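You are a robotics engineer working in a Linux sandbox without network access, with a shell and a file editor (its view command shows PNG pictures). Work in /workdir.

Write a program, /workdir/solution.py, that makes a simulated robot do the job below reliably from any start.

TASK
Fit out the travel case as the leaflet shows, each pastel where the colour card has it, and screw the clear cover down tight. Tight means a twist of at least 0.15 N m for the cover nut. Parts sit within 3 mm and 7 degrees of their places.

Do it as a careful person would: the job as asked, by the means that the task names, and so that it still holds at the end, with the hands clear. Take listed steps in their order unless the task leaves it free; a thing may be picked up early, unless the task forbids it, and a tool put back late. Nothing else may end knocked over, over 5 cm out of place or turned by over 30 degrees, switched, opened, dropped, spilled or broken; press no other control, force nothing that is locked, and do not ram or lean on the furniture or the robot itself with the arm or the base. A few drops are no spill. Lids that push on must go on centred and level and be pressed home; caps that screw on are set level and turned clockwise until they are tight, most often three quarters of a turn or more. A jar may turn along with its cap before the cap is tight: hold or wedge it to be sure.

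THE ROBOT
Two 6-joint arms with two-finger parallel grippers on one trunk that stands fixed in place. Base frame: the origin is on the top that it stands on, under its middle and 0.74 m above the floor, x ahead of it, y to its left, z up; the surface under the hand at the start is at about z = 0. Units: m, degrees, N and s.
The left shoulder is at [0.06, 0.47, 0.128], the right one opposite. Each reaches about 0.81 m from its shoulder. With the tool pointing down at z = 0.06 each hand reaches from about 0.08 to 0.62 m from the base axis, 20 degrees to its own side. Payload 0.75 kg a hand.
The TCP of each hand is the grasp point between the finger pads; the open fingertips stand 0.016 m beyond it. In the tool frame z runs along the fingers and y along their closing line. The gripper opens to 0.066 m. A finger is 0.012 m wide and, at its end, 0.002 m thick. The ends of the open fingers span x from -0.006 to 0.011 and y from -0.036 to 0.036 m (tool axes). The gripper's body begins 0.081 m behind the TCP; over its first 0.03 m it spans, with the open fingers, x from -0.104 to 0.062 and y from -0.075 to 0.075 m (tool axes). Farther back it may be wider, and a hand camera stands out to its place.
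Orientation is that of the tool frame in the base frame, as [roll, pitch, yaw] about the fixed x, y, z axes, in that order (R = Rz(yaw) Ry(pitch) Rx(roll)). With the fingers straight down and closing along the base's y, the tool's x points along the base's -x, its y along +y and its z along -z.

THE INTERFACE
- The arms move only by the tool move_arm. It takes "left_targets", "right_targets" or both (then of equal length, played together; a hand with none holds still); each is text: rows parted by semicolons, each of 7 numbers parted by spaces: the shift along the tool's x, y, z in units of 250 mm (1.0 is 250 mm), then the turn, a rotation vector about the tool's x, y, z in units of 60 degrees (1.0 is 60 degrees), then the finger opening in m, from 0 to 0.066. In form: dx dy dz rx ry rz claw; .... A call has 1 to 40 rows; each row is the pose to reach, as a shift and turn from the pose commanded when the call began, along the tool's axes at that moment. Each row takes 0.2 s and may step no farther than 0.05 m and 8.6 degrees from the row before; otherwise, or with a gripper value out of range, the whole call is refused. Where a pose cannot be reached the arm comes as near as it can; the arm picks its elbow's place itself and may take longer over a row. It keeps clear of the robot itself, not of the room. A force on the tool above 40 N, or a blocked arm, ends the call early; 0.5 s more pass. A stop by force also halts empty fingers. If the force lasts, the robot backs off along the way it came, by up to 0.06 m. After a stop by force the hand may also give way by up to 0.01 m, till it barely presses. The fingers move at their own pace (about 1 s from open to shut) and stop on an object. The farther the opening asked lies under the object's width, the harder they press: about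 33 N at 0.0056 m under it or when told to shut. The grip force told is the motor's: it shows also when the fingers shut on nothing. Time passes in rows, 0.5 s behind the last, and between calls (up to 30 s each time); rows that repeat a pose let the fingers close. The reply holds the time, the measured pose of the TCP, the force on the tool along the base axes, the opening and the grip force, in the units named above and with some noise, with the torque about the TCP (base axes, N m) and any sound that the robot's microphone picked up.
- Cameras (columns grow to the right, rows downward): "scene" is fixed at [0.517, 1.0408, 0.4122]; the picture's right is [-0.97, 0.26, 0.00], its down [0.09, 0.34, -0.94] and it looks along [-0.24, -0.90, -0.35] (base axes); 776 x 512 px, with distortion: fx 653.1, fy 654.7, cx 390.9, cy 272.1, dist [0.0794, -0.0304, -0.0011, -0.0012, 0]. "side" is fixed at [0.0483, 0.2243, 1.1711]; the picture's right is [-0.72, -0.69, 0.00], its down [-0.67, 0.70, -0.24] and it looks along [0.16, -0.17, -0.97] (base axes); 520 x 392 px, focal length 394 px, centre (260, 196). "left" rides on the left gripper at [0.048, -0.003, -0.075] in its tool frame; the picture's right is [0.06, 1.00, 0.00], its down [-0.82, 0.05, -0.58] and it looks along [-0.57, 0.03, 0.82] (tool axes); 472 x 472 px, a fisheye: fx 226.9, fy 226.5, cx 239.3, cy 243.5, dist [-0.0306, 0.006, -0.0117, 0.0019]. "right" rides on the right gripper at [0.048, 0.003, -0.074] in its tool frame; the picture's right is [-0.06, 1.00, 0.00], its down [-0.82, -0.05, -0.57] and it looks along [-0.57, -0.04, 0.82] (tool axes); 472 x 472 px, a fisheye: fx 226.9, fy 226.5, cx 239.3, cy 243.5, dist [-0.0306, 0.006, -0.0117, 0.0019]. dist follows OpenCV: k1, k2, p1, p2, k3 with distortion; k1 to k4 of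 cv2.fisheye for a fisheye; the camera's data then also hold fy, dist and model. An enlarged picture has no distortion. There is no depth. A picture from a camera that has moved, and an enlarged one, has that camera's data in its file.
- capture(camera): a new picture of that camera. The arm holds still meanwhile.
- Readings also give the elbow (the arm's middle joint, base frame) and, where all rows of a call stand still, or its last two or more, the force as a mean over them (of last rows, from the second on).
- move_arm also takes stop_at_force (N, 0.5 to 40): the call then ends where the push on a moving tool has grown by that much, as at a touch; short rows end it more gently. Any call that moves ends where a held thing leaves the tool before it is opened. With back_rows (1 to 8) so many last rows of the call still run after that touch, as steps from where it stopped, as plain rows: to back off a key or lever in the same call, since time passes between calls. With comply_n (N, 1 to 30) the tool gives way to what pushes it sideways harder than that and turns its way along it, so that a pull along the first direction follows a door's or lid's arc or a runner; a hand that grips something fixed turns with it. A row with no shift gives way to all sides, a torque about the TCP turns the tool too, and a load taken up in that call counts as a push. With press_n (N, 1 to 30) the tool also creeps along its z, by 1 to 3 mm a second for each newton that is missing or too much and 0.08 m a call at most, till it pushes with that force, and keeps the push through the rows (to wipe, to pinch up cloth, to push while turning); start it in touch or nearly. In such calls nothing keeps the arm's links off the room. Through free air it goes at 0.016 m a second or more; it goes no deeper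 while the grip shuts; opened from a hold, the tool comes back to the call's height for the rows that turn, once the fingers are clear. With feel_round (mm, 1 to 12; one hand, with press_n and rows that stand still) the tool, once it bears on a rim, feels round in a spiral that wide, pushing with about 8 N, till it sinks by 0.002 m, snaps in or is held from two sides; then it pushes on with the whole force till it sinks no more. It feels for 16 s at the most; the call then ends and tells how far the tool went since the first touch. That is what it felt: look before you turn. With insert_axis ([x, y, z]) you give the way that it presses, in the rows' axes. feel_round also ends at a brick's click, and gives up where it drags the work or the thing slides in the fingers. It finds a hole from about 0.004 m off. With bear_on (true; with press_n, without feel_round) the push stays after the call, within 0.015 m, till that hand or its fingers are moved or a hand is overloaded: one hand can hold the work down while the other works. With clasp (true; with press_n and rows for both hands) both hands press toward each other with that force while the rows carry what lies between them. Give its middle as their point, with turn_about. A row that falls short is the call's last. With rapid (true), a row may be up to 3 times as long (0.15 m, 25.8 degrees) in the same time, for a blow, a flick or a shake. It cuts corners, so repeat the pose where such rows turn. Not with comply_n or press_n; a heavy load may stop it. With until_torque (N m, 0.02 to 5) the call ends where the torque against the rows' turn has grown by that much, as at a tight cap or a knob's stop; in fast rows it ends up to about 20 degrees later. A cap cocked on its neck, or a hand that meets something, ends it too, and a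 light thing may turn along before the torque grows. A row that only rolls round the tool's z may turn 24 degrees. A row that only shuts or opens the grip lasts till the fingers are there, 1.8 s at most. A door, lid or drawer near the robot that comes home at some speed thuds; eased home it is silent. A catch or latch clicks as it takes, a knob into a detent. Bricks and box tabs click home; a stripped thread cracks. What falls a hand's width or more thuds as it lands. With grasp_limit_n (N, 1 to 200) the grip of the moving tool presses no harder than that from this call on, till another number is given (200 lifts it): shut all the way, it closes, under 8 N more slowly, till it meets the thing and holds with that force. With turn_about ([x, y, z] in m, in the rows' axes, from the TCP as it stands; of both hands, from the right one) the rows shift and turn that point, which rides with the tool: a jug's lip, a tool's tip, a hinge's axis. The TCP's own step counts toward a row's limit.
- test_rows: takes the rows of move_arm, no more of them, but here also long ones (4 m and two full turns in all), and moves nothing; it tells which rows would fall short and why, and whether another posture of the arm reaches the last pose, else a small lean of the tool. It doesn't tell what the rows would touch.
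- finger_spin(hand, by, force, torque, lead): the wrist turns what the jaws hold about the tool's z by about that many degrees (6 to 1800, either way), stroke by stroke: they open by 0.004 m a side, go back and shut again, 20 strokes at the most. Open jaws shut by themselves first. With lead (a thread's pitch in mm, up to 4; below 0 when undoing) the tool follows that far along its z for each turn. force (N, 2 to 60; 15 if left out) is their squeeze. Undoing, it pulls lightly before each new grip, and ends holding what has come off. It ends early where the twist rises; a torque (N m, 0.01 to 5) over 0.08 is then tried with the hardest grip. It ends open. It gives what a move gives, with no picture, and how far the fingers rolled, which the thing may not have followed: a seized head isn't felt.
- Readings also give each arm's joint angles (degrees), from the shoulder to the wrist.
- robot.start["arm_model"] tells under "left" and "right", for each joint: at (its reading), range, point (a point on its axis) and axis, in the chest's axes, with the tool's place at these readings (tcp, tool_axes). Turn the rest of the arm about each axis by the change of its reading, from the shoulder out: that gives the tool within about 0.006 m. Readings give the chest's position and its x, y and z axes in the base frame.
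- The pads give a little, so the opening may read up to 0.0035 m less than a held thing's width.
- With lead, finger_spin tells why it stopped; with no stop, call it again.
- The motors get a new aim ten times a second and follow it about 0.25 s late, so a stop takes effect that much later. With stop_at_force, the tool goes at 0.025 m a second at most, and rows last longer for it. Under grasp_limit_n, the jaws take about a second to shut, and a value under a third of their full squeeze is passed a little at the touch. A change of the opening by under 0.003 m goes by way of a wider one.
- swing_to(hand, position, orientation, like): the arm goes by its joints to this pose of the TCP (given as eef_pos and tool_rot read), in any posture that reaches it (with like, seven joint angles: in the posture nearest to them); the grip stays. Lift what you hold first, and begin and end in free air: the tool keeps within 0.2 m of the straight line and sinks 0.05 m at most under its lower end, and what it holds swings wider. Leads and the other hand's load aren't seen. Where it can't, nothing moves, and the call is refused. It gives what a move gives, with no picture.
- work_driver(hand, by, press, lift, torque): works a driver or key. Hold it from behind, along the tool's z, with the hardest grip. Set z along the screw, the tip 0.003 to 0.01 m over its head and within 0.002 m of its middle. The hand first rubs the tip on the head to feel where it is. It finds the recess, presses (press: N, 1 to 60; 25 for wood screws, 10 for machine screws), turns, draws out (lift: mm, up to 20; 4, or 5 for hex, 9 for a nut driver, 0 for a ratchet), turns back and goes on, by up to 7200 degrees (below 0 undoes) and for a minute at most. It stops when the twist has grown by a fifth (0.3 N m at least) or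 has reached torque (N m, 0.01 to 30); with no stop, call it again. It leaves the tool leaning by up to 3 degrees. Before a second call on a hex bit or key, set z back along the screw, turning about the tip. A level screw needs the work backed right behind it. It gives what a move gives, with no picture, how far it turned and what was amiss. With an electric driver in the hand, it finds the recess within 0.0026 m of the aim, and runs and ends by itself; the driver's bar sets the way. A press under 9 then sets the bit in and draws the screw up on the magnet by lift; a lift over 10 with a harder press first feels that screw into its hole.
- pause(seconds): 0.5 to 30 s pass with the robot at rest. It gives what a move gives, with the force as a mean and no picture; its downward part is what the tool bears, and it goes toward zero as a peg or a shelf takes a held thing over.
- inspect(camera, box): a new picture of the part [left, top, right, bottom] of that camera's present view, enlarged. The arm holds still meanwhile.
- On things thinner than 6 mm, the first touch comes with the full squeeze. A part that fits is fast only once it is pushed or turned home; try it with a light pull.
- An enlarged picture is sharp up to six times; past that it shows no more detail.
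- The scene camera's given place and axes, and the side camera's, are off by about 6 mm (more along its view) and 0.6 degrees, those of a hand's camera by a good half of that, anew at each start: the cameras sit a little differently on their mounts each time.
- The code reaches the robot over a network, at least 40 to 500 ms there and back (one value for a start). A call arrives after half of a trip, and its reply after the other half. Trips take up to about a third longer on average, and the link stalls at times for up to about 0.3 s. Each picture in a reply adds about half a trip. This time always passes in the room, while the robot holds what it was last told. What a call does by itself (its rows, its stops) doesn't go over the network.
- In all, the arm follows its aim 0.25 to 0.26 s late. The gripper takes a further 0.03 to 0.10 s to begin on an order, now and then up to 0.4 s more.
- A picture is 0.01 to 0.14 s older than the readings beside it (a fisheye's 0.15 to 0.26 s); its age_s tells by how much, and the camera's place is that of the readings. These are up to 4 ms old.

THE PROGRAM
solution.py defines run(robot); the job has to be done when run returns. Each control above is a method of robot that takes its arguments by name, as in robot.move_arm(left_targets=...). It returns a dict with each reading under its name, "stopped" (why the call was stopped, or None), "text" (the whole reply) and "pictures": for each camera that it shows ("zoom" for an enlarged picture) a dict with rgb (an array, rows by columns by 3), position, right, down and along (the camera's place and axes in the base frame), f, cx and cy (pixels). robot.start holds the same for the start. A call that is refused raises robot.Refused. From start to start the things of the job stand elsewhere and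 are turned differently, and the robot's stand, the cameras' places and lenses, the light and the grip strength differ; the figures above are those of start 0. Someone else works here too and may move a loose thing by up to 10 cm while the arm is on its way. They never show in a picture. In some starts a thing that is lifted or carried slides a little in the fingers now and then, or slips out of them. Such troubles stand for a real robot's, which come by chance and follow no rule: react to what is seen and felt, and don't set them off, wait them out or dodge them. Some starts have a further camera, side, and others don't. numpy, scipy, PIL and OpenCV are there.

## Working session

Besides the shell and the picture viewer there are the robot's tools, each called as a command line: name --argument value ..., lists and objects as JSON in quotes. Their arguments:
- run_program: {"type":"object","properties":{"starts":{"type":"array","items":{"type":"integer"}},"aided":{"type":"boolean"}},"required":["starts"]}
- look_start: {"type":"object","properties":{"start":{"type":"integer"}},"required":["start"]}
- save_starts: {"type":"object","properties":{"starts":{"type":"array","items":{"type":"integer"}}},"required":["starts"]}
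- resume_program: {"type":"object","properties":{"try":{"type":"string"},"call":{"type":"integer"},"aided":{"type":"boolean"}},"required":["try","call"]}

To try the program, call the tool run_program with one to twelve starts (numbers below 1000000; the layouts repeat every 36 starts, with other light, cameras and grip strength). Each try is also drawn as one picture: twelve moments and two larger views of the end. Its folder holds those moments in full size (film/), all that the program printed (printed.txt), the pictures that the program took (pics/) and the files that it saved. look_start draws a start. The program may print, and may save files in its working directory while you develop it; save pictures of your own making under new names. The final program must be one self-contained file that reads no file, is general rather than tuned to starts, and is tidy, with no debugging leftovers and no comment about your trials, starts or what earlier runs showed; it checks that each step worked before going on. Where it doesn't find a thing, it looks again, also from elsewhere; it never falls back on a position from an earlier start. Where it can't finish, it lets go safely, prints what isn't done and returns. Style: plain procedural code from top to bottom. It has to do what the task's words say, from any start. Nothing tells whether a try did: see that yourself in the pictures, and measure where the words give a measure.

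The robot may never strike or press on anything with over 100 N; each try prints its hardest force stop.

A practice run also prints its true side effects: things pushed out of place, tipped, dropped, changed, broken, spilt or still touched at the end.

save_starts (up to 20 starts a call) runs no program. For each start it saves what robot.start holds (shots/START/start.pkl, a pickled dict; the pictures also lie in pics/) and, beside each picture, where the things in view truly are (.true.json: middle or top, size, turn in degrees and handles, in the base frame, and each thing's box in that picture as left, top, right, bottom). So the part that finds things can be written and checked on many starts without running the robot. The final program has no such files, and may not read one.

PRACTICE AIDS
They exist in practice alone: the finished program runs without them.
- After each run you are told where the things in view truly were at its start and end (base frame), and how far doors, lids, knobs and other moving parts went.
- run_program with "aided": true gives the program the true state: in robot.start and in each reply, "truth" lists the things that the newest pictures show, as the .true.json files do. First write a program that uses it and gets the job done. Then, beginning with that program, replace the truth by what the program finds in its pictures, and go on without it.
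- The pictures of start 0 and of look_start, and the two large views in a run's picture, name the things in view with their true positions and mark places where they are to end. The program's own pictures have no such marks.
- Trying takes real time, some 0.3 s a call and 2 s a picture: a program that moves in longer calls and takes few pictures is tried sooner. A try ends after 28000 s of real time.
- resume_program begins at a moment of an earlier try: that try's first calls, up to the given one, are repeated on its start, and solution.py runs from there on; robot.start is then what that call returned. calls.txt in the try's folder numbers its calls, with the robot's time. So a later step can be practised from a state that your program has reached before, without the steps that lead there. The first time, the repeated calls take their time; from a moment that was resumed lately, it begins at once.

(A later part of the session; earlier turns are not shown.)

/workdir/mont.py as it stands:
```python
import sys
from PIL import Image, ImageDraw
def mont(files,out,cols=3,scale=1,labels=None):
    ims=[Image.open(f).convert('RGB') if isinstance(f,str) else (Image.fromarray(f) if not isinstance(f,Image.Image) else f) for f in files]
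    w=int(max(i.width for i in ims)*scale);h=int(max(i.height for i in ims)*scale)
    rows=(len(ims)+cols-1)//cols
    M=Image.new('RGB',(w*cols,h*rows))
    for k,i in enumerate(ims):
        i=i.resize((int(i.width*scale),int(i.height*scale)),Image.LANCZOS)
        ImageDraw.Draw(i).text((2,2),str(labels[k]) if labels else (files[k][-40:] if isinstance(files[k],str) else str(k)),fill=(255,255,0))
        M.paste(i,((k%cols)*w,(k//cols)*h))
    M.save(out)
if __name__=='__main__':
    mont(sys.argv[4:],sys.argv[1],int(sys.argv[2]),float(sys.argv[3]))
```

run_program --starts '[0]' --aided true

```text
start 0: the program crashed; ended at 31 s after 40 calls; force stops 0; side effects: none; picture: runs/005_start0/film.png
truly, at the start (base frame, m): case divider middle [0.196, 0.1, 0.015], turned 0.0 degrees; case divider middle [0.23, 0.1, 0.015], turned 0.0 degrees; case divider middle [0.264, 0.1, 0.015], turned 0.0 degrees; yellow half stick middle [0.561, 0.019, 0.008], turned 74.0 degrees; orange half stick middle [0.168, -0.309, 0.008], turned -111.0 degrees; red half stick middle [0.49, -0.204, 0.008], turned -102.0 degrees; pink half stick middle [0.494, -0.292, 0.008], turned -10.0 degrees; purple half stick middle [0.143, 0.161, 0.008], turned 84.0 degrees; blue half stick middle [0.325, -0.266, 0.012], turned -77.0 degrees; teal half stick middle [0.496, -0.099, 0.008], turned -132.0 degrees; green half stick middle [0.397, -0.412, 0.008], turned 96.0 degrees; brown half stick middle [0.132, -0.104, 0.008], turned 31.0 degrees; white half stick middle [0.243, -0.042, 0.008], turned 173.0 degrees; grey half stick middle [0.397, -0.294, 0.012], turned 73.0 degrees; black half stick middle [0.182, -0.178, 0.008], turned 30.0 degrees; clear case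 cover middle [0.294, 0.458, 0.011], turned -86.0 degrees
truly, at the end (base frame, m): case divider middle [0.196, 0.1, 0.015], turned 0.0 degrees; case divider middle [0.23, 0.1, 0.015], turned 0.0 degrees; case divider middle [0.264, 0.1, 0.015], turned 0.0 degrees; yellow half stick middle [0.561, 0.019, 0.008], turned 74.0 degrees; orange half stick middle [0.168, -0.309, 0.008], turned -111.0 degrees; red half stick middle [0.49, -0.204, 0.008], turned -102.0 degrees; pink half stick middle [0.494, -0.292, 0.008], turned -10.0 degrees; purple half stick middle [0.143, 0.161, 0.008], turned 84.0 degrees; blue half stick middle [0.325, -0.266, 0.012], turned -77.0 degrees; teal half stick middle [0.496, -0.099, 0.008], turned -132.0 degrees; green half stick middle [0.397, -0.412, 0.008], turned 96.0 degrees; brown half stick middle [0.132, -0.104, 0.008], turned 31.0 degrees; white half stick middle [0.243, -0.042, 0.008], turned 173.0 degrees; grey half stick middle [0.397, -0.294, 0.012], turned 73.0 degrees; black half stick middle [0.182, -0.178, 0.008], turned 30.0 degrees; clear case cover middle [0.294, 0.458, 0.011], turned -86.0 degrees
 -> 25.8 [0.3474, 0.2616, 0.214] [179.7, -0.7, 179.5] [1.1, -0.3, 1.2] [0.06, 0.07, 0.03] 0.066 [35.8, -0.3, 0.0, 93.1, 0.2, 88.0, 35.3] None [] 0.31
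[0, 0, -0.001, 0, 0, 0, 0.066] 1 -> 26.7 [0.3474, 0.2617, 0.2138] [179.7, -0.7, 179.5] [-1.7, 1.0, 0.3] [0.0, -0.05, 0.03] 0.066 [35.8, -0.3, 0.0, 93.1, 0.2, 88.0, 35.3] None [] 0.32
[0, 0, -0.001, 0, 0, 0, 0.066] 1 -> 27.5 [0.347, 0.262, 0.2138] [179.6, -0.9, 179.5] [-2.2, 1.7, -0.5] [-0.05, -0.08, 0.04] 0.066 [35.8, -0.3, 0.0, 93.1, 0.2, 88.1, 35.3] None [] 0.31
[0, 0, -0.001, 0, 0, 0, 0.066] 1 -> 28.3 [0.3465, 0.2624, 0.2138] [179.5, -1.0, 179.5] [-3.1, 1.8, -1.4] [-0.03, -0.04, 0.06] 0.066 [35.8, -0.3, 0.0, 93.1, 0.2, 88.4, 35.3] None [] 0.32
[0, 0, -0.001, 0, 0, 0, 0.066] 1 -> 29.1 [0.346, 0.263, 0.2144] [179.4, -1.2, 179.5] [-4.7, 2.2, -2.7] [0.02, -0.06, 0.09] 0.066 [35.8, -0.2, 0.0, 93.0, 0.2, 88.7, 35.3] None [] 0.76
[0, 0, -0.001, 0, 0, 0, 0.066] 1 -> 30.0 [0.346, 0.2632, 0.2145] [179.3, -1.3, 179.5] [-2.6, 1.4, -3.0] [0.01, -0.05, 0.07] 0.066 [35.8, -0.2, 0.0, 92.9, 0.2, 88.8, 35.2] None [] 0.31
[0, 0, -0.001, 0, 0, 0, 0.066] 1 -> 30.8 [0.3457, 0.2634, 0.2151] [179.3, -1.4, 179.5] [-3.7, 2.1, -2.0] [-0.01, -0.04, 0.04] 0.066 [35.8, -0.2, 0.0, 92.8, 0.2, 89.0, 35.2] None [] 0.31
0.762749433517456 dict_keys(['stopped', 'text', 'taken', 'truth', 'pictures']) taken
0.7391948699951172 dict_keys(['stopped', 'text', '1.81 times; it has an f, cx and cy of its own', 'truth', 'pictures']) 1.81 times; it has an f, cx and cy of its own
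left hand would fall short: row 1, 2 (row 1: the arm is stretched; short by 0.507 m and 0.0 degrees; another posture of the arm reaches the last pose)
Traceback (most recent call last):
  File "solution.py", line 23, in run
    mv([[0.04*k,0,0.04*k,0,0,0,.0] for k in (1,2,3,4)])
    ~~^^^^^^^^^^^^^^^^^^^^^^^^^^^^^^^^^^^^^^^^^^^^^^^^^
  File "solution.py", line 6, in mv
    r=robot.move_arm(**{hand+'_targets':';'.join(' '.join('%.5f'%v for v in (*(np.array(q[:3])/.25),*(np.array(q[3:6])/60),q[6])) for q in rows)},**kw)
Refused: row 1 steps farther than a row can; nothing moved
```

```bash
cd /workdir; d=$(ls -d runs/* | tail -1); cat $d/printed.txt; ls $d/pics
```

```text
['Refused', '__class__', '__delattr__', '__dict__', '__dir__', '__doc__', '__eq__', '__firstlineno__', '__format__', '__ge__', '__getattr__', '__getattribute__', '__getstate__', '__gt__', '__hash__', '__init__', '__init_subclass__', '__le__', '__lt__', '__module__', '__ne__', '__new__', '__reduce__', '__reduce_ex__', '__repr__', '__setattr__', '__sizeof__', '__static_attributes__', '__str__', '__subclasshook__', '__weakref__', '_answer', '_n', 'start']
[0, 0, 0, 0, 0, 0, 0.066] 1 -> 0.8 [0.3462, 0.0627, 0.2111] [178.9, -1.0, 179.5] [-0.8, 0.9, -0.3] [-0.02, -0.03, 0.01] 0.066 [54.8, 31.8, 0.0, 46.9, 0.2, 102.8, 54.4] None [] 0.36
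t: 0.8
left_eef_pos: [0.3462, 0.0627, 0.2111]
left_tool_rot: [178.9, -1.0, 179.5]
left_force: [-0.8, 0.9, -0.3]
left_mean force: [-0.72, 0.79, -0.55]
left_torque: [-0.02, -0.03, 0.01]
left_grip_width: 0.066
left_grasp_force: 0.1
left_joint angles: [54.8, 31.8, 0.0, 46.9, 0.2, 102.8, 54.4]
left_elbow: [0.1798, 0.299, 0.3519]
right_eef_pos: [0.4001, -0.3022, 0.2134]
right_tool_rot: [-179.7, -0.9, -179.8]
right_force: [1.7, 1.4, 1.4]
right_mean force: [1.12, 0.48, 1.06]
right_torque: [-0.09, 0.06, 0.01]
right_grip_width: 0.066
right_grasp_force: 0.0
right_joint angles: [26.2, 4.5, 0.0, 87.3, 0.1, 89.2, 26.0]
right_elbow: [0.135, -0.4331, 0.422]
left joints allow a turn about the tool's z of: [230.0, -120.0]
chest position: [0.0002, 0.0001, 0.1279]
chest axes: [[1.0, 0.0, 0.0], [0.0, 1.0, 0.0], [0.0, 0.0, 1.0]]
dict_keys(['stopped', 'text', 't', 'left_eef_pos', 'left_tool_rot', 'left_force', 'left_mean force', 'left_torque', 'left_grip_width', 'left_grasp_force', 'left_joint angles', 'left_elbow', 'right_eef_pos', 'right_tool_rot', 'right_force', 'right_mean force', 'right_torque', 'right_grip_width', 'right_grasp_force', 'right_joint angles', 'right_elbow', "left joints allow a turn about the tool's z of", 'chest position', 'chest axes', 'truth', 'pictures'])
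[0, 0.2, 0, 0, 0, 0, 0.066] 4 -> 2.3 [0.3486, 0.2574, 0.2138] [179.3, -1.3, 179.8] [4.1, -3.1, 1.5] [0.01, 0.04, 0.06] 0.066 [36.3, 0.8, 0.0, 91.8, 0.2, 88.9, 36.0] None [] 0.54
[0, 0, 0, 0, 0, 0, 0.066] 3 -> 3.5 [0.3475, 0.2581, 0.213] [179.2, -1.4, 179.7] [3.6, -3.7, 1.6] [0.04, 0.02, 0.04] 0.066 [36.3, 0.7, 0.0, 92.1, 0.2, 88.8, 35.9] None [] 0.49
[0, 0.001, 0, 0, 0, 0, 0.066] 1 -> 4.3 [0.3472, 0.2599, 0.2137] [179.3, -1.3, 179.5] [4.8, -4.3, 2.7] [0.08, 0.0, 0.04] 0.066 [36.1, 0.4, 0.0, 92.3, 0.2, 88.8, 35.5] None [] 0.34
[0, 0.001, 0, 0, 0, 0, 0.066] 1 -> 5.2 [0.348, 0.2615, 0.2131] [179.3, -1.3, 179.6] [4.0, -3.7, 0.6] [0.06, 0.06, 0.09] 0.066 [35.8, 0.3, 0.0, 92.5, 0.2, 88.7, 35.3] None [] 0.34
[0, 0.001, 0, 0, 0, 0, 0.066] 1 -> 6.0 [0.3476, 0.2619, 0.2138] [179.3, -1.3, 179.5] [4.4, -4.2, 1.6] [0.03, 0.0, 0.04] 0.066 [35.8, 0.2, 0.0, 92.6, 0.2, 88.7, 35.2] None [] 0.72
[0, 0.001, 0, 0, 0, 0, 0.066] 1 -> 6.8 [0.3478, 0.2637, 0.2135] [179.3, -1.3, 179.6] [4.4, -4.6, 1.0] [0.02, 0.06, 0.06] 0.066 [35.5, 0.0, 0.0, 92.9, 0.2, 88.7, 35.0] None [] 0.32
[0, 0.001, 0, 0, 0, 0, 0.066] 1 -> 7.6 [0.3474, 0.2655, 0.213] [179.3, -1.3, 179.6] [3.5, -4.2, 1.5] [0.04, 0.05, 0.11] 0.066 [35.3, -0.2, 0.0, 93.2, 0.2, 88.6, 34.8] None [] 0.34
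[0, -0.001, 0, 0, 0, 0, 0.066] 1 -> 8.5 [0.3473, 0.2656, 0.2131] [179.3, -1.4, 179.6] [1.0, -1.6, -1.9] [-0.03, -0.05, 0.07] 0.066 [35.3, -0.2, 0.0, 93.2, 0.2, 88.6, 34.8] None [] 0.34
[0, -0.001, 0, 0, 0, 0, 0.066] 1 -> 9.3 [0.3472, 0.2656, 0.2132] [179.3, -1.4, 179.6] [-0.4, -0.3, -0.2] [-0.02, -0.05, 0.01] 0.066 [35.3, -0.3, 0.0, 93.2, 0.2, 88.6, 34.8] None [] 0.33
[0, -0.001, 0, 0, 0, 0, 0.066] 1 -> 10.1 [0.3472, 0.2657, 0.2132] [179.3, -1.4, 179.6] [0.1, -0.2, -1.2] [-0.04, -0.05, -0.04] 0.066 [35.3, -0.3, 0.0, 93.2, 0.2, 88.7, 34.8] None [] 0.29
[0, -0.001, 0, 0, 0, 0, 0.066] 1 -> 10.9 [0.3472, 0.2657, 0.2133] [179.3, -1.4, 179.6] [-0.1, 1.0, -1.1] [0.02, -0.03, -0.02] 0.066 [35.3, -0.3, 0.0, 93.2, 0.2, 88.7, 34.8] None [] 0.3
[0, -0.001, 0, 0, 0, 0, 0.066] 1 -> 11.8 [0.3471, 0.2657, 0.2134] [179.3, -1.4, 179.6] [-0.3, 0.3, -1.2] [0.0, -0.07, -0.06] 0.066 [35.3, -0.3, 0.0, 93.2, 0.2, 88.7, 34.8] None [] 0.7
[0, -0.001, 0, 0, 0, 0, 0.066] 1 -> 12.6 [0.3468, 0.2658, 0.2137] [179.3, -1.4, 179.6] [-1.4, 1.1, -2.1] [-0.03, -0.09, -0.09] 0.066 [35.3, -0.3, 0.0, 93.1, 0.2, 88.7, 34.9] None [] 0.32
[0.001, 0, 0, 0, 0, 0, 0.066] 1 -> 13.4 [0.3468, 0.2657, 0.2138] [179.3, -1.4, 179.6] [-0.4, 1.4, -0.9] [-0.02, -0.04, -0.07] 0.066 [35.4, -0.3, 0.0, 93.1, 0.2, 88.7, 34.9] None [] 0.29
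[0.001, 0, 0, 0, 0, 0, 0.066] 1 -> 14.3 [0.3464, 0.2648, 0.2135] [179.3, -1.3, 179.6] [1.9, -0.4, 0.6] [0.04, 0.06, -0.09] 0.066 [35.5, -0.3, 0.0, 93.1, 0.2, 88.7, 35.0] None [] 0.31
[0.001, 0, 0, 0, 0, 0, 0.066] 1 -> 15.1 [0.3459, 0.2638, 0.2139] [179.3, -1.3, 179.5] [2.9, -1.3, 0.6] [0.06, 0.04, -0.05] 0.066 [35.7, -0.3, 0.0, 93.1, 0.2, 88.7, 35.2] None [] 0.32
[0.001, 0, 0, 0, 0, 0, 0.066] 1 -> 15.9 [0.3458, 0.2637, 0.2138] [179.3, -1.3, 179.6] [3.4, -1.5, 0.3] [0.02, 0.05, -0.08] 0.066 [35.7, -0.3, 0.0, 93.1, 0.2, 88.7, 35.2] None [] 0.37
[0.001, 0, 0, 0, 0, 0, 0.066] 1 -> 16.7 [0.3455, 0.2634, 0.2137] [179.3, -1.3, 179.5] [6.0, -2.8, 2.8] [0.09, 0.02, -0.12] 0.066 [35.8, -0.3, 0.0, 93.2, 0.2, 88.6, 35.3] None [] 0.4
[-0.001, 0, 0, 0, 0, 0, 0.066] 1 -> 17.6 [0.345, 0.2631, 0.2136] [179.3, -1.3, 179.5] [2.4, -1.0, 0.4] [0.02, -0.05, -0.05] 0.066 [35.9, -0.3, 0.0, 93.2, 0.2, 88.6, 35.4] None [] 0.64
[-0.001, 0, 0, 0, 0, 0, 0.066] 1 -> 18.4 [0.3449, 0.2632, 0.2137] [179.3, -1.3, 179.5] [0.4, -0.1, 0.7] [0.07, 0.05, -0.02] 0.066 [35.9, -0.3, 0.0, 93.2, 0.2, 88.7, 35.4] None [] 0.31
[-0.001, 0, 0, 0, 0, 0, 0.066] 1 -> 19.2 [0.3449, 0.2632, 0.2137] [179.3, -1.3, 179.5] [0.2, -0.1, 0.0] [0.04, 0.04, -0.03] 0.066 [35.9, -0.3, 0.0, 93.2, 0.2, 88.7, 35.4] None [] 0.33
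[-0.001, 0, 0, 0, 0, 0, 0.066] 1 -> 20.1 [0.3449, 0.2631, 0.2138] [179.3, -1.3, 179.5] [-1.0, 1.1, -1.4] [0.04, 0.02, 0.01] 0.066 [35.9, -0.3, 0.0, 93.2, 0.2, 88.7, 35.4] None [] 0.32
[-0.001, 0, 0, 0, 0, 0, 0.066] 1 -> 20.9 [0.345, 0.263, 0.2139] [179.3, -1.3, 179.5] [-2.6, 0.1, -2.4] [0.0, -0.02, 0.06] 0.066 [35.9, -0.3, 0.0, 93.2, 0.2, 88.7, 35.4] None [] 0.31
[-0.001, 0, 0, 0, 0, 0, 0.066] 1 -> 21.7 [0.3453, 0.2628, 0.2144] [179.3, -1.3, 179.5] [-4.1, 1.8, -2.0] [0.0, -0.05, 0.07] 0.066 [35.9, -0.3, 0.0, 93.1, 0.2, 88.7, 35.4] None [] 0.33
[0, 0, 0.001, 0, 0, 0, 0.066] 1 -> 22.5 [0.3455, 0.2629, 0.2145] [179.3, -1.3, 179.5] [-2.9, 1.7, -1.9] [0.04, 0.0, 0.1] 0.066 [35.9, -0.3, 0.0, 93.1, 0.2, 88.7, 35.3] None [] 0.4
[0, 0, 0.001, 0, 0, 0, 0.066] 1 -> 23.4 [0.3462, 0.2625, 0.2143] [179.5, -1.0, 179.5] [-1.8, 0.5, 0.4] [0.07, 0.06, 0.1] 0.066 [35.8, -0.3, 0.0, 93.1, 0.2, 88.4, 35.3] None [] 0.65
[0, 0, 0.001, 0, 0, 0, 0.066] 1 -> 24.2 [0.3469, 0.2619, 0.2142] [179.6, -0.8, 179.5] [0.2, -0.8, 2.4] [0.08, 0.03, 0.06] 0.066 [35.8, -0.3, 0.0, 93.1, 0.2, 88.2, 35.3] None [] 0.31
[0, 0, 0.001, 0, 0, 0, 0.066] 1 -> 25.0 [0.3474, 0.2616, 0.2141] [179.7, -0.7, 179.5] [0.4, -0.6, 1.7] [0.03, 0.0, 0.05] 0.066 [35.8, -0.3, 0.0, 93.1, 0.2, 88.0, 35.3] None [] 0.32
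[0, 0, 0.001, 0, 0, 0, 0.066] 1 -> 25.8 [0.3474, 0.2616, 0.214] [179.7, -0.7, 179.5] [1.1, -0.3, 1.2] [0.06, 0.07, 0.03] 0.066 [35.8, -0.3, 0.0, 93.1, 0.2, 88.0, 35.3] None [] 0.31
[0, 0, -0.001, 0, 0, 0, 0.066] 1 -> 26.7 [0.3474, 0.2617, 0.2138] [179.7, -0.7, 179.5] [-1.7, 1.0, 0.3] [0.0, -0.05, 0.03] 0.066 [35.8, -0.3, 0.0, 93.1, 0.2, 88.0, 35.3] None [] 0.32
[0, 0, -0.001, 0, 0, 0, 0.066] 1 -> 27.5 [0.347, 0.262, 0.2138] [179.6, -0.9, 179.5] [-2.2, 1.7, -0.5] [-0.05, -0.08, 0.04] 0.066 [35.8, -0.3, 0.0, 93.1, 0.2, 88.1, 35.3] None [] 0.31
[0, 0, -0.001, 0, 0, 0, 0.066] 1 -> 28.3 [0.3465, 0.2624, 0.2138] [179.5, -1.0, 179.5] [-3.1, 1.8, -1.4] [-0.03, -0.04, 0.06] 0.066 [35.8, -0.3, 0.0, 93.1, 0.2, 88.4, 35.3] None [] 0.32
[0, 0, -0.001, 0, 0, 0, 0.066] 1 -> 29.1 [0.346, 0.263, 0.2144] [179.4, -1.2, 179.5] [-4.7, 2.2, -2.7] [0.02, -0.06, 0.09] 0.066 [35.8, -0.2, 0.0, 93.0, 0.2, 88.7, 35.3] None [] 0.76
[0, 0, -0.001, 0, 0, 0, 0.066] 1 -> 30.0 [0.346, 0.2632, 0.2145] [179.3, -1.3, 179.5] [-2.6, 1.4, -3.0] [0.01, -0.05, 0.07] 0.066 [35.8, -0.2, 0.0, 92.9, 0.2, 88.8, 35.2] None [] 0.31
[0, 0, -0.001, 0, 0, 0, 0.066] 1 -> 30.8 [0.3457, 0.2634, 0.2151] [179.3, -1.4, 179.5] [-3.7, 2.1, -2.0] [-0.01, -0.04, 0.04] 0.066 [35.8, -0.2, 0.0, 92.8, 0.2, 89.0, 35.2] None [] 0.31
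0.762749433517456 dict_keys(['stopped', 'text', 'taken', 'truth', 'pictures']) taken
0.7391948699951172 dict_keys(['stopped', 'text', '1.81 times; it has an f, cx and cy of its own', 'truth', 'pictures']) 1.81 times; it has an f, cx and cy of its own
left hand would fall short: row 1, 2 (row 1: the arm is stretched; short by 0.507 m and 0.0 degrees; another posture of the arm reaches the last pose)
Traceback (most recent call last):
  File "solution.py", line 23, in run
    mv([[0.04*k,0,0.04*k,0,0,0,.0] for k in (1,2,3,4)])
    ~~^^^^^^^^^^^^^^^^^^^^^^^^^^^^^^^^^^^^^^^^^^^^^^^^^
  File "solution.py", line 6, in mv
    r=robot.move_arm(**{hand+'_targets':';'.join(' '.join('%.5f'%v for v in (*(np.array(q[:3])/.25),*(np.array(q[3:6])/60),q[6])) for q in rows)},**kw)
Refused: row 1 steps farther than a row can; nothing moved
000_left.json
000_left.png
000_right.json
000_right.png
000_scene.json
000_scene.png
000_side.json
000_side.png
042_left.json
042_left.png
043_zoom.json
043_zoom.png
```

```bash
cd /workdir
cat > devlib.py <<'E'
import time, pickle, numpy as np
from scipy.spatial.transform import Rotation as Rot
def pose(p,R):
    T=np.eye(4);T[:3,:3]=R;T[:3,3]=p;return T
def rot(axis,deg): return Rot.from_euler(axis,deg,degrees=True).as_matrix()
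DOWN=np.diag([-1.,1,-1])
def down(x,y,z,yaw=0,lean=0,roll=0): return pose([x,y,z],rot('z',yaw)@DOWN@rot('y',lean)@rot('x',roll))
def read(r,h): return pose(r[h+'_eef_pos'],rot('xyz',r[h+'_tool_rot']))
S={'cmd':{},'grip':{'left':.066,'right':.066},'log':[]}
def swing(robot,h,T):
    r=robot.swing_to(hand=h,position=[float(v) for v in T[:3,3]],orientation=[float(v) for v in Rot.from_matrix(T[:3,:3]).as_euler('xyz',degrees=True)])
    S['cmd'][h]=T;S['r']=r;S['log'].append(('swing',h,T,r));return r
def send(robot,h,Ts,grip=None,**kw):
    if grip is not None:S['grip'][h]=grip
    for i in range(0,len(Ts),40):
        rows=[]
        for T in Ts[i:i+40]:
            D=np.linalg.inv(S['cmd'][h])@T
            rows.append(' '.join('%.6f'%v for v in (*D[:3,3]/.25,*Rot.from_matrix(D[:3,:3]).as_rotvec(degrees=True)/60,S['grip'][h])))
        r=robot.move_arm(**{h+'_targets':';'.join(rows)},**kw)
        S['cmd'][h]=T;S['r']=r;S['log'].append(('move',h,T,r))
        if r['stopped']: print('STOP',r['stopped']);break
    return r
def line(A,B,step=.04,turn=8):
    w=Rot.from_matrix(A[:3,:3].T@B[:3,:3]).as_rotvec()
    n=int(max(1,np.ceil(np.linalg.norm(B[:3,3]-A[:3,3])/step),np.ceil(np.degrees(np.linalg.norm(w))/turn)))
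    return [pose(A[:3,3]+(B[:3,3]-A[:3,3])*k/n,A[:3,:3]@Rot.from_rotvec(w*k/n).as_matrix()) for k in range(1,n+1)]
def go(robot,h,T,grip=None,step=.04,hold=1,**kw): return send(robot,h,line(S['cmd'][h],T,step)+[T]*hold,grip,**kw)
def snap(robot,c,box=None):
    p=robot.capture(camera=c)['pictures'][c] if box is None else robot.inspect(camera=c,box=box)['pictures']['zoom']
    S['log'].append(('pic',c,p,S.get('r'),dict(S['cmd'])));return p
def save(n): pickle.dump(S['log'],open(n,'wb'))
E
cat > exp.py <<'E'
def run(robot):
  S['log'].append(('start',robot.start))
  try:
    d=[t for t in robot.start['truth'] if 'divider' in t['name']] if isinstance(robot.start['truth'],list) else None
    print(type(robot.start['truth']), str(robot.start['truth'])[:300])
    cx,cy=0.38,0.1
    if d: cx,cy=np.mean([t['centre'] for t in d],0)[:2]+[.15,0]
    swing(robot,'right',down(.33,-.4,.2))
    swing(robot,'left',down(.35,.2,.2))
    rng=np.random.default_rng(0)
    for h,sy in (('left',.47),('right',-.47)):
        n=0;yaw=0
        while n<24:
            x,y,z=cx+rng.uniform(-.15,.06),cy+rng.uniform(-.25,.25),rng.uniform(.09,.2)
            if np.hypot(np.hypot(x-.06,y-sy),z+.07)>.57: continue
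            az=np.degrees(np.arctan2(y-sy,x-.06))
            yw=np.degrees(np.arctan2(cy-y,cx-x))+rng.uniform(-35,35)
            if np.hypot(cy-y,cx-x)<.05: yw=rng.uniform(-170,170)
            if abs(yw-az)>150 or abs(yw-yaw)>170: continue
            yaw=yw
            go(robot,h,down(x,y,z,yaw,rng.uniform(-8,8),rng.uniform(-5,5)),hold=3)
            snap(robot,h);n+=1
        go(robot,h,down(.33,sy*.6,.2),hold=2)
        go(robot,h,down(.3,sy*1.1,.15),hold=2)
        for g in (.066,.04,.02,0):
            go(robot,h,S['cmd'][h],grip=g,hold=5);snap(robot,h)
        snap(robot,h,[200,200,280,280])
    for c in ('side','scene'):
        p=robot.start['pictures'][c]
        for P,rad in (([cx,cy,.02],.17),([cx,cy+.09,.02],.09),([cx,cy-.09,.02],.09),([cx-.15,cy,.02],.09)):
            v=np.array(P)-p['position'];z=v@p['along'];u=v@p['right']/z*p['f']+p['cx'];w=v@p['down']/z*p['f']+p['cy'];k=rad/z*p['f']
            snap(robot,c,[int(u-k),int(w-k*.75),int(u+k),int(w+k*.75)])
  finally: save('log.pkl')
E
cat devlib.py exp.py > solution.py
```

```text
(no output)
```

run_program --starts '[1,2]' --aided true

```text
start 1: the program ran to its end; ended at 158 s after 128 calls; force stops 0; side effects: none; picture: runs/006_start1/film.png
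truly, at the start (base frame, m): case divider middle [0.196, 0.1, 0.015], turned 0.0 degrees; case divider middle [0.23, 0.1, 0.015], turned 0.0 degrees; case divider middle [0.264, 0.1, 0.015], turned 0.0 degrees; yellow half stick middle [0.554, 0.063, 0.008], turned -18.0 degrees; orange half stick middle [0.284, -0.237, 0.012], turned -151.0 degrees; red half stick middle [0.246, -0.044, 0.008], turned 144.0 degrees; pink half stick middle [0.606, -0.327, 0.008], turned -151.0 degrees; purple half stick middle [0.102, -0.026, 0.008], turned -166.0 degrees; blue half stick middle [0.175, -0.269, 0.008], turned -122.0 degrees; teal half stick middle [0.325, -0.44, 0.008], turned -154.0 degrees; green half stick middle [0.184, -0.002, 0.008], turned 83.0 degrees; brown half stick middle [0.394, -0.123, 0.012], turned 98.0 degrees; white half stick middle [0.501, -0.237, 0.008], turned 37.0 degrees; grey half stick middle [0.402, -0.419, 0.008], turned -173.0 degrees; black half stick middle [0.296, -0.162, 0.012], turned 175.0 degrees; clear case cover middle [0.342, 0.371, 0.011], turned 0.0 degrees
truly, at the end (base frame, m): case divider middle [0.196, 0.1, 0.015], turned 0.0 degrees; case divider middle [0.23, 0.1, 0.015], turned 0.0 degrees; case divider middle [0.264, 0.1, 0.015], turned 0.0 degrees; yellow half stick middle [0.554, 0.063, 0.008], turned -18.0 degrees; orange half stick middle [0.284, -0.237, 0.012], turned -151.0 degrees; red half stick middle [0.246, -0.044, 0.008], turned 144.0 degrees; pink half stick middle [0.606, -0.327, 0.008], turned -151.0 degrees; purple half stick middle [0.102, -0.026, 0.008], turned -166.0 degrees; blue half stick middle [0.175, -0.269, 0.008], turned -122.0 degrees; teal half stick middle [0.325, -0.44, 0.008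], turned -154.0 degrees; green half stick middle [0.184, -0.002, 0.008], turned 83.0 degrees; brown half stick middle [0.394, -0.123, 0.012], turned 98.0 degrees; white half stick middle [0.501, -0.237, 0.008], turned 37.0 degrees; grey half stick middle [0.402, -0.419, 0.008], turned -173.0 degrees; black half stick middle [0.296, -0.162, 0.012], turned 175.0 degrees; clear case cover middle [0.342, 0.371, 0.011], turned 0.0 degrees
<class 'list'> [{'name': 'case divider', 'centre': [0.196, 0.1, 0.015], 'size': [0.005, 0.126, 0.022], 'yaw': 0.0, 'tilt': 0, 'foot_top_z': [0.004, 0.027]}, {'name': 'case divider', 'centre': [0.23, 0.1, 0.015], 'size': [0.005, 0.126, 0.022], 'yaw': 0.0, 'tilt': 0, 'foot_top_z': [0.004, 0.027]}, {'name': 'case div

start 2: the program ran to its end; ended at 163 s after 128 calls; force stops 0; side effects: none; picture: runs/006_start2/film.png
truly, at the start (base frame, m): case divider middle [0.196, 0.0, 0.015], turned 0.0 degrees; case divider middle [0.23, 0.0, 0.015], turned 0.0 degrees; case divider middle [0.264, 0.0, 0.015], turned 0.0 degrees; yellow half stick middle [0.492, -0.309, 0.008], turned 21.0 degrees; orange half stick middle [0.311, -0.373, 0.012], turned 59.0 degrees; red half stick middle [0.126, -0.102, 0.008], turned 1.0 degrees; pink half stick middle [0.353, -0.494, 0.008], turned 165.0 degrees; purple half stick middle [0.261, -0.304, 0.012], turned 171.0 degrees; blue half stick middle [0.109, -0.266, 0.008], turned -2.0 degrees; teal half stick middle [0.274, -0.218, 0.012], turned 115.0 degrees; green half stick middle [0.335, -0.202, 0.012], turned -180.0 degrees; brown half stick middle [0.216, -0.492, 0.008], turned 133.0 degrees; white half stick middle [0.068, -0.097, 0.008], turned 120.0 degrees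; grey half stick middle [0.563, -0.45, 0.008], turned 123.0 degrees; black half stick middle [0.492, -0.244, 0.008], turned -44.0 degrees; clear case cover middle [0.326, 0.388, 0.011], turned -169.0 degrees
truly, at the end (base frame, m): case divider middle [0.196, 0.0, 0.015], turned 0.0 degrees; case divider middle [0.23, 0.0, 0.015], turned 0.0 degrees; case divider middle [0.264, 0.0, 0.015], turned 0.0 degrees; yellow half stick middle [0.492, -0.309, 0.008], turned 21.0 degrees; orange half stick middle [0.311, -0.373, 0.012], turned 59.0 degrees; red half stick middle [0.126, -0.102, 0.008], turned 1.0 degrees; pink half stick middle [0.353, -0.494, 0.008], turned 165.0 degrees; purple half stick middle [0.261, -0.304, 0.012], turned 171.0 degrees; blue half stick middle [0.109, -0.266, 0.008], turned -2.0 degrees; teal half stick middle [0.274, -0.218, 0.012], turned 115.0 degrees; green half stick middle [0.335, -0.202, 0.012], turned -180.0 degrees; brown half stick middle [0.216, -0.492, 0.008], turned 133.0 degrees; white half stick middle [0.068, -0.097, 0.008], turned 120.0 degrees; grey half stick middle [0.563, -0.45, 0.008], turned 123.0 degrees; black half stick middle [0.492, -0.244, 0.008], turned -44.0 degrees; clear case cover middle [0.326, 0.388, 0.011], turned -169.0 degrees
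<class 'list'> [{'name': 'case divider', 'centre': [0.196, 0.0, 0.015], 'size': [0.005, 0.126, 0.022], 'yaw': 0.0, 'tilt': 0, 'foot_top_z': [0.004, 0.027]}, {'name': 'case divider', 'centre': [0.23, 0.0, 0.015], 'size': [0.005, 0.126, 0.022], 'yaw': 0.0, 'tilt': 0, 'foot_top_z': [0.004, 0.027]}, {'name': 'case div
```

```bash
cd /workdir; ls runs runs/*2 | tail -20
```

```text
005_start0
006_start1
006_start2

runs/004_start2:
calls.txt
film
film.png
pics
printed.txt
solution.py

runs/006_start2:
calls.txt
film
film.png
log.pkl
pics
printed.txt
solution.py
```

```bash
cd /workdir; d=runs/006_start1/pics; ls $d/*.png | wc -l; python3 mont.py v/a.png 4 1 $(ls $d/*left.png | sed -n '2,9p;26,29p');  python3 mont.py v/b.png 3 1 $(ls $d/*zoom.png | sed -n '1,6p')
```

```text
70
```

View /workdir/v/a.png

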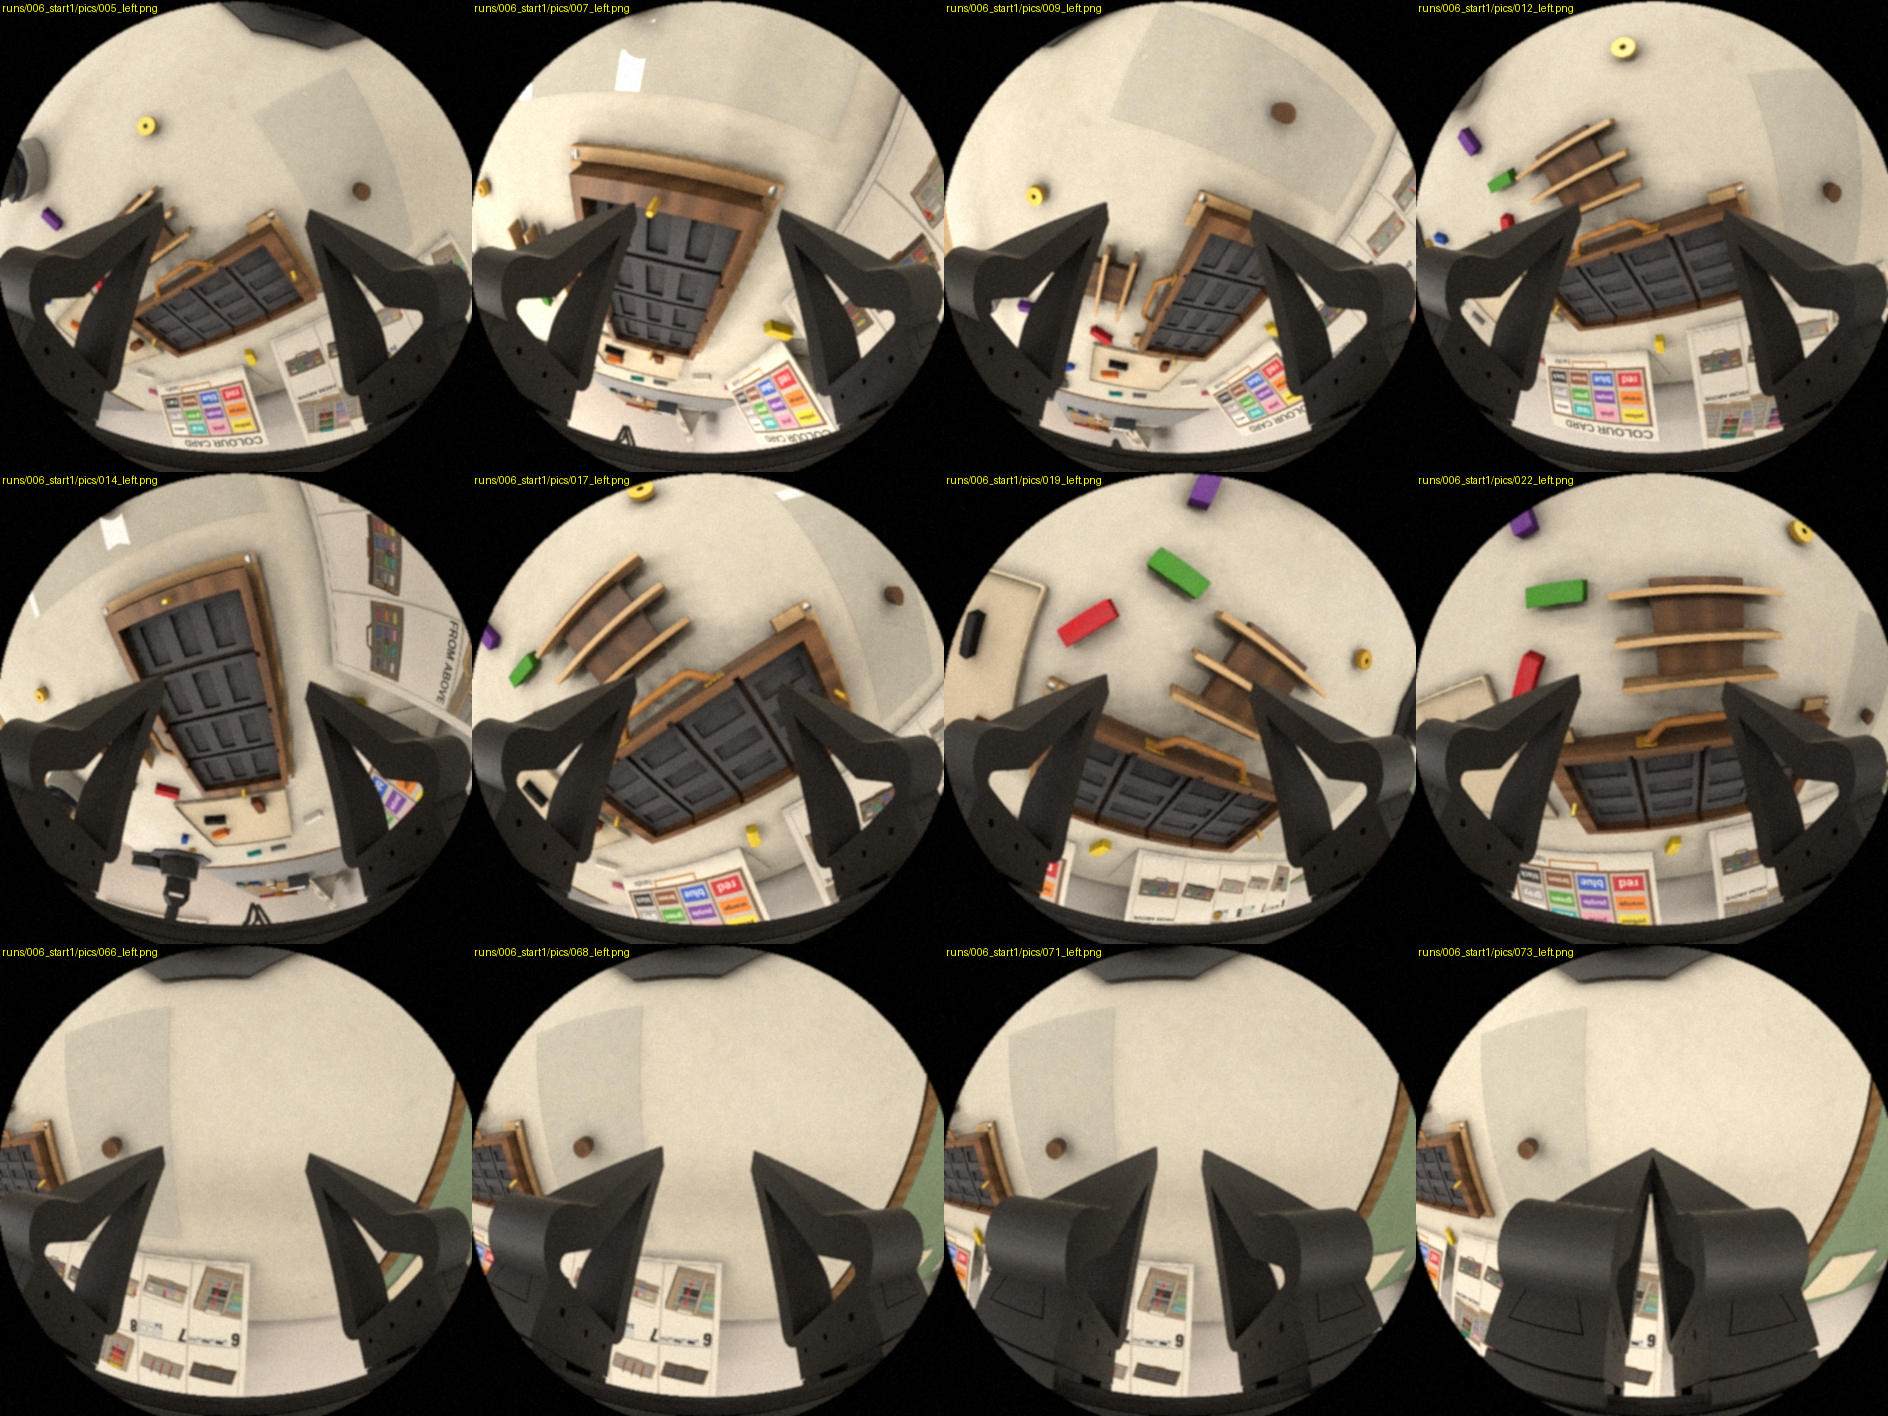

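View /workdir/v/b.png

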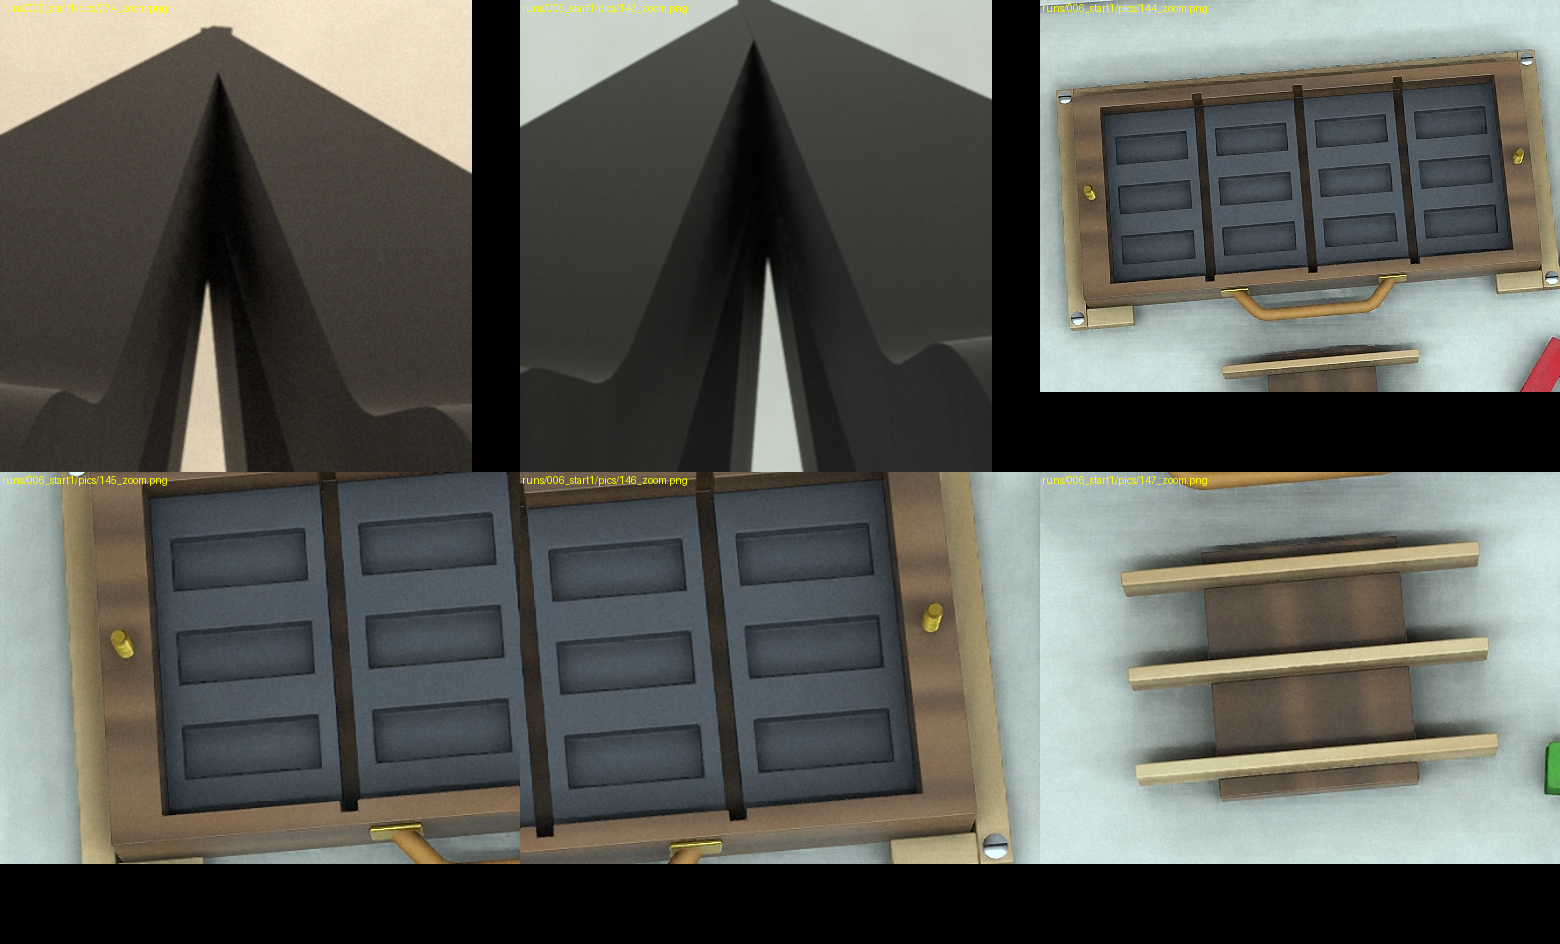

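```bash
cd /workdir; python3 mont.py v/b.png 2 1 $(ls runs/006_start1/pics/*zoom.png | sed -n '7p;9p') $(ls runs/006_start2/pics/*zoom.png | sed -n '7p;8p'); cat runs/006_start1/pics/074_zoom.json runs/006_start1/pics/073_left.json; for i in 0 1 2 3 4 5; do echo; cut -c130- shots/$i/pics/000_left.json; python3 -c "
from PIL import Image; print(Image.open('shots/$i/pics/000_left.png').size,Image.open('shots/$i/pics/000_scene.png').size)"; done;  python3 mont.py v/a.png 6 0.66 shots/{0..17}/pics/000_left.png
```

```text
{"position": [0.2497, 0.5109, 0.2221], "right": [-0.0558, 0.9985, -0.004], "down": [0.8268, 0.0485, 0.5604], "along": [0.5597, 0.028, -0.8282], "f": 1305.3, "cx": 231.6, "cy": 257.2, "age_s": 0.216}{"position": [0.2498, 0.5109, 0.2221], "right": [-0.0558, 0.9985, -0.004], "down": [0.8268, 0.0485, 0.5604], "along": [0.5597, 0.028, -0.8282], "f": 226.9, "cx": 239.3, "cy": 243.5, "fy": 226.5, "dist": [-0.0306, 0.006, -0.0117, 0.0019], "model": "fisheye", "age_s": 0.193}
0439, -0.8259], "f": 226.9, "cx": 239.3, "cy": 243.5, "fy": 226.5, "dist": [-0.0306, 0.006, -0.0117, 0.0019], "model": "fisheye", "age_s": 0.186}
(472, 472) (776, 512)

0441, -0.8262], "f": 226.9, "cx": 239.3, "cy": 243.5, "fy": 226.5, "dist": [-0.0306, 0.006, -0.0117, 0.0019], "model": "fisheye", "age_s": 0.208}
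(472, 472) (776, 512)

0333, -0.8288], "f": 226.9, "cx": 239.3, "cy": 243.5, "fy": 226.5, "dist": [-0.0306, 0.006, -0.0117, 0.0019], "model": "fisheye", "age_s": 0.232}
(472, 472) (776, 512)

442, -0.825], "f": 226.9, "cx": 239.3, "cy": 243.5, "fy": 226.5, "dist": [-0.0306, 0.006, -0.0117, 0.0019], "model": "fisheye", "age_s": 0.251}
(472, 472) (776, 512)

51, -0.8245], "f": 226.9, "cx": 239.3, "cy": 243.5, "fy": 226.5, "dist": [-0.0306, 0.006, -0.0117, 0.0019], "model": "fisheye", "age_s": 0.208}
(472, 472) (776, 512)

0464, -0.8247], "f": 226.9, "cx": 239.3, "cy": 243.5, "fy": 226.5, "dist": [-0.0306, 0.006, -0.0117, 0.0019], "model": "fisheye", "age_s": 0.208}
(472, 472) (776, 512)
```

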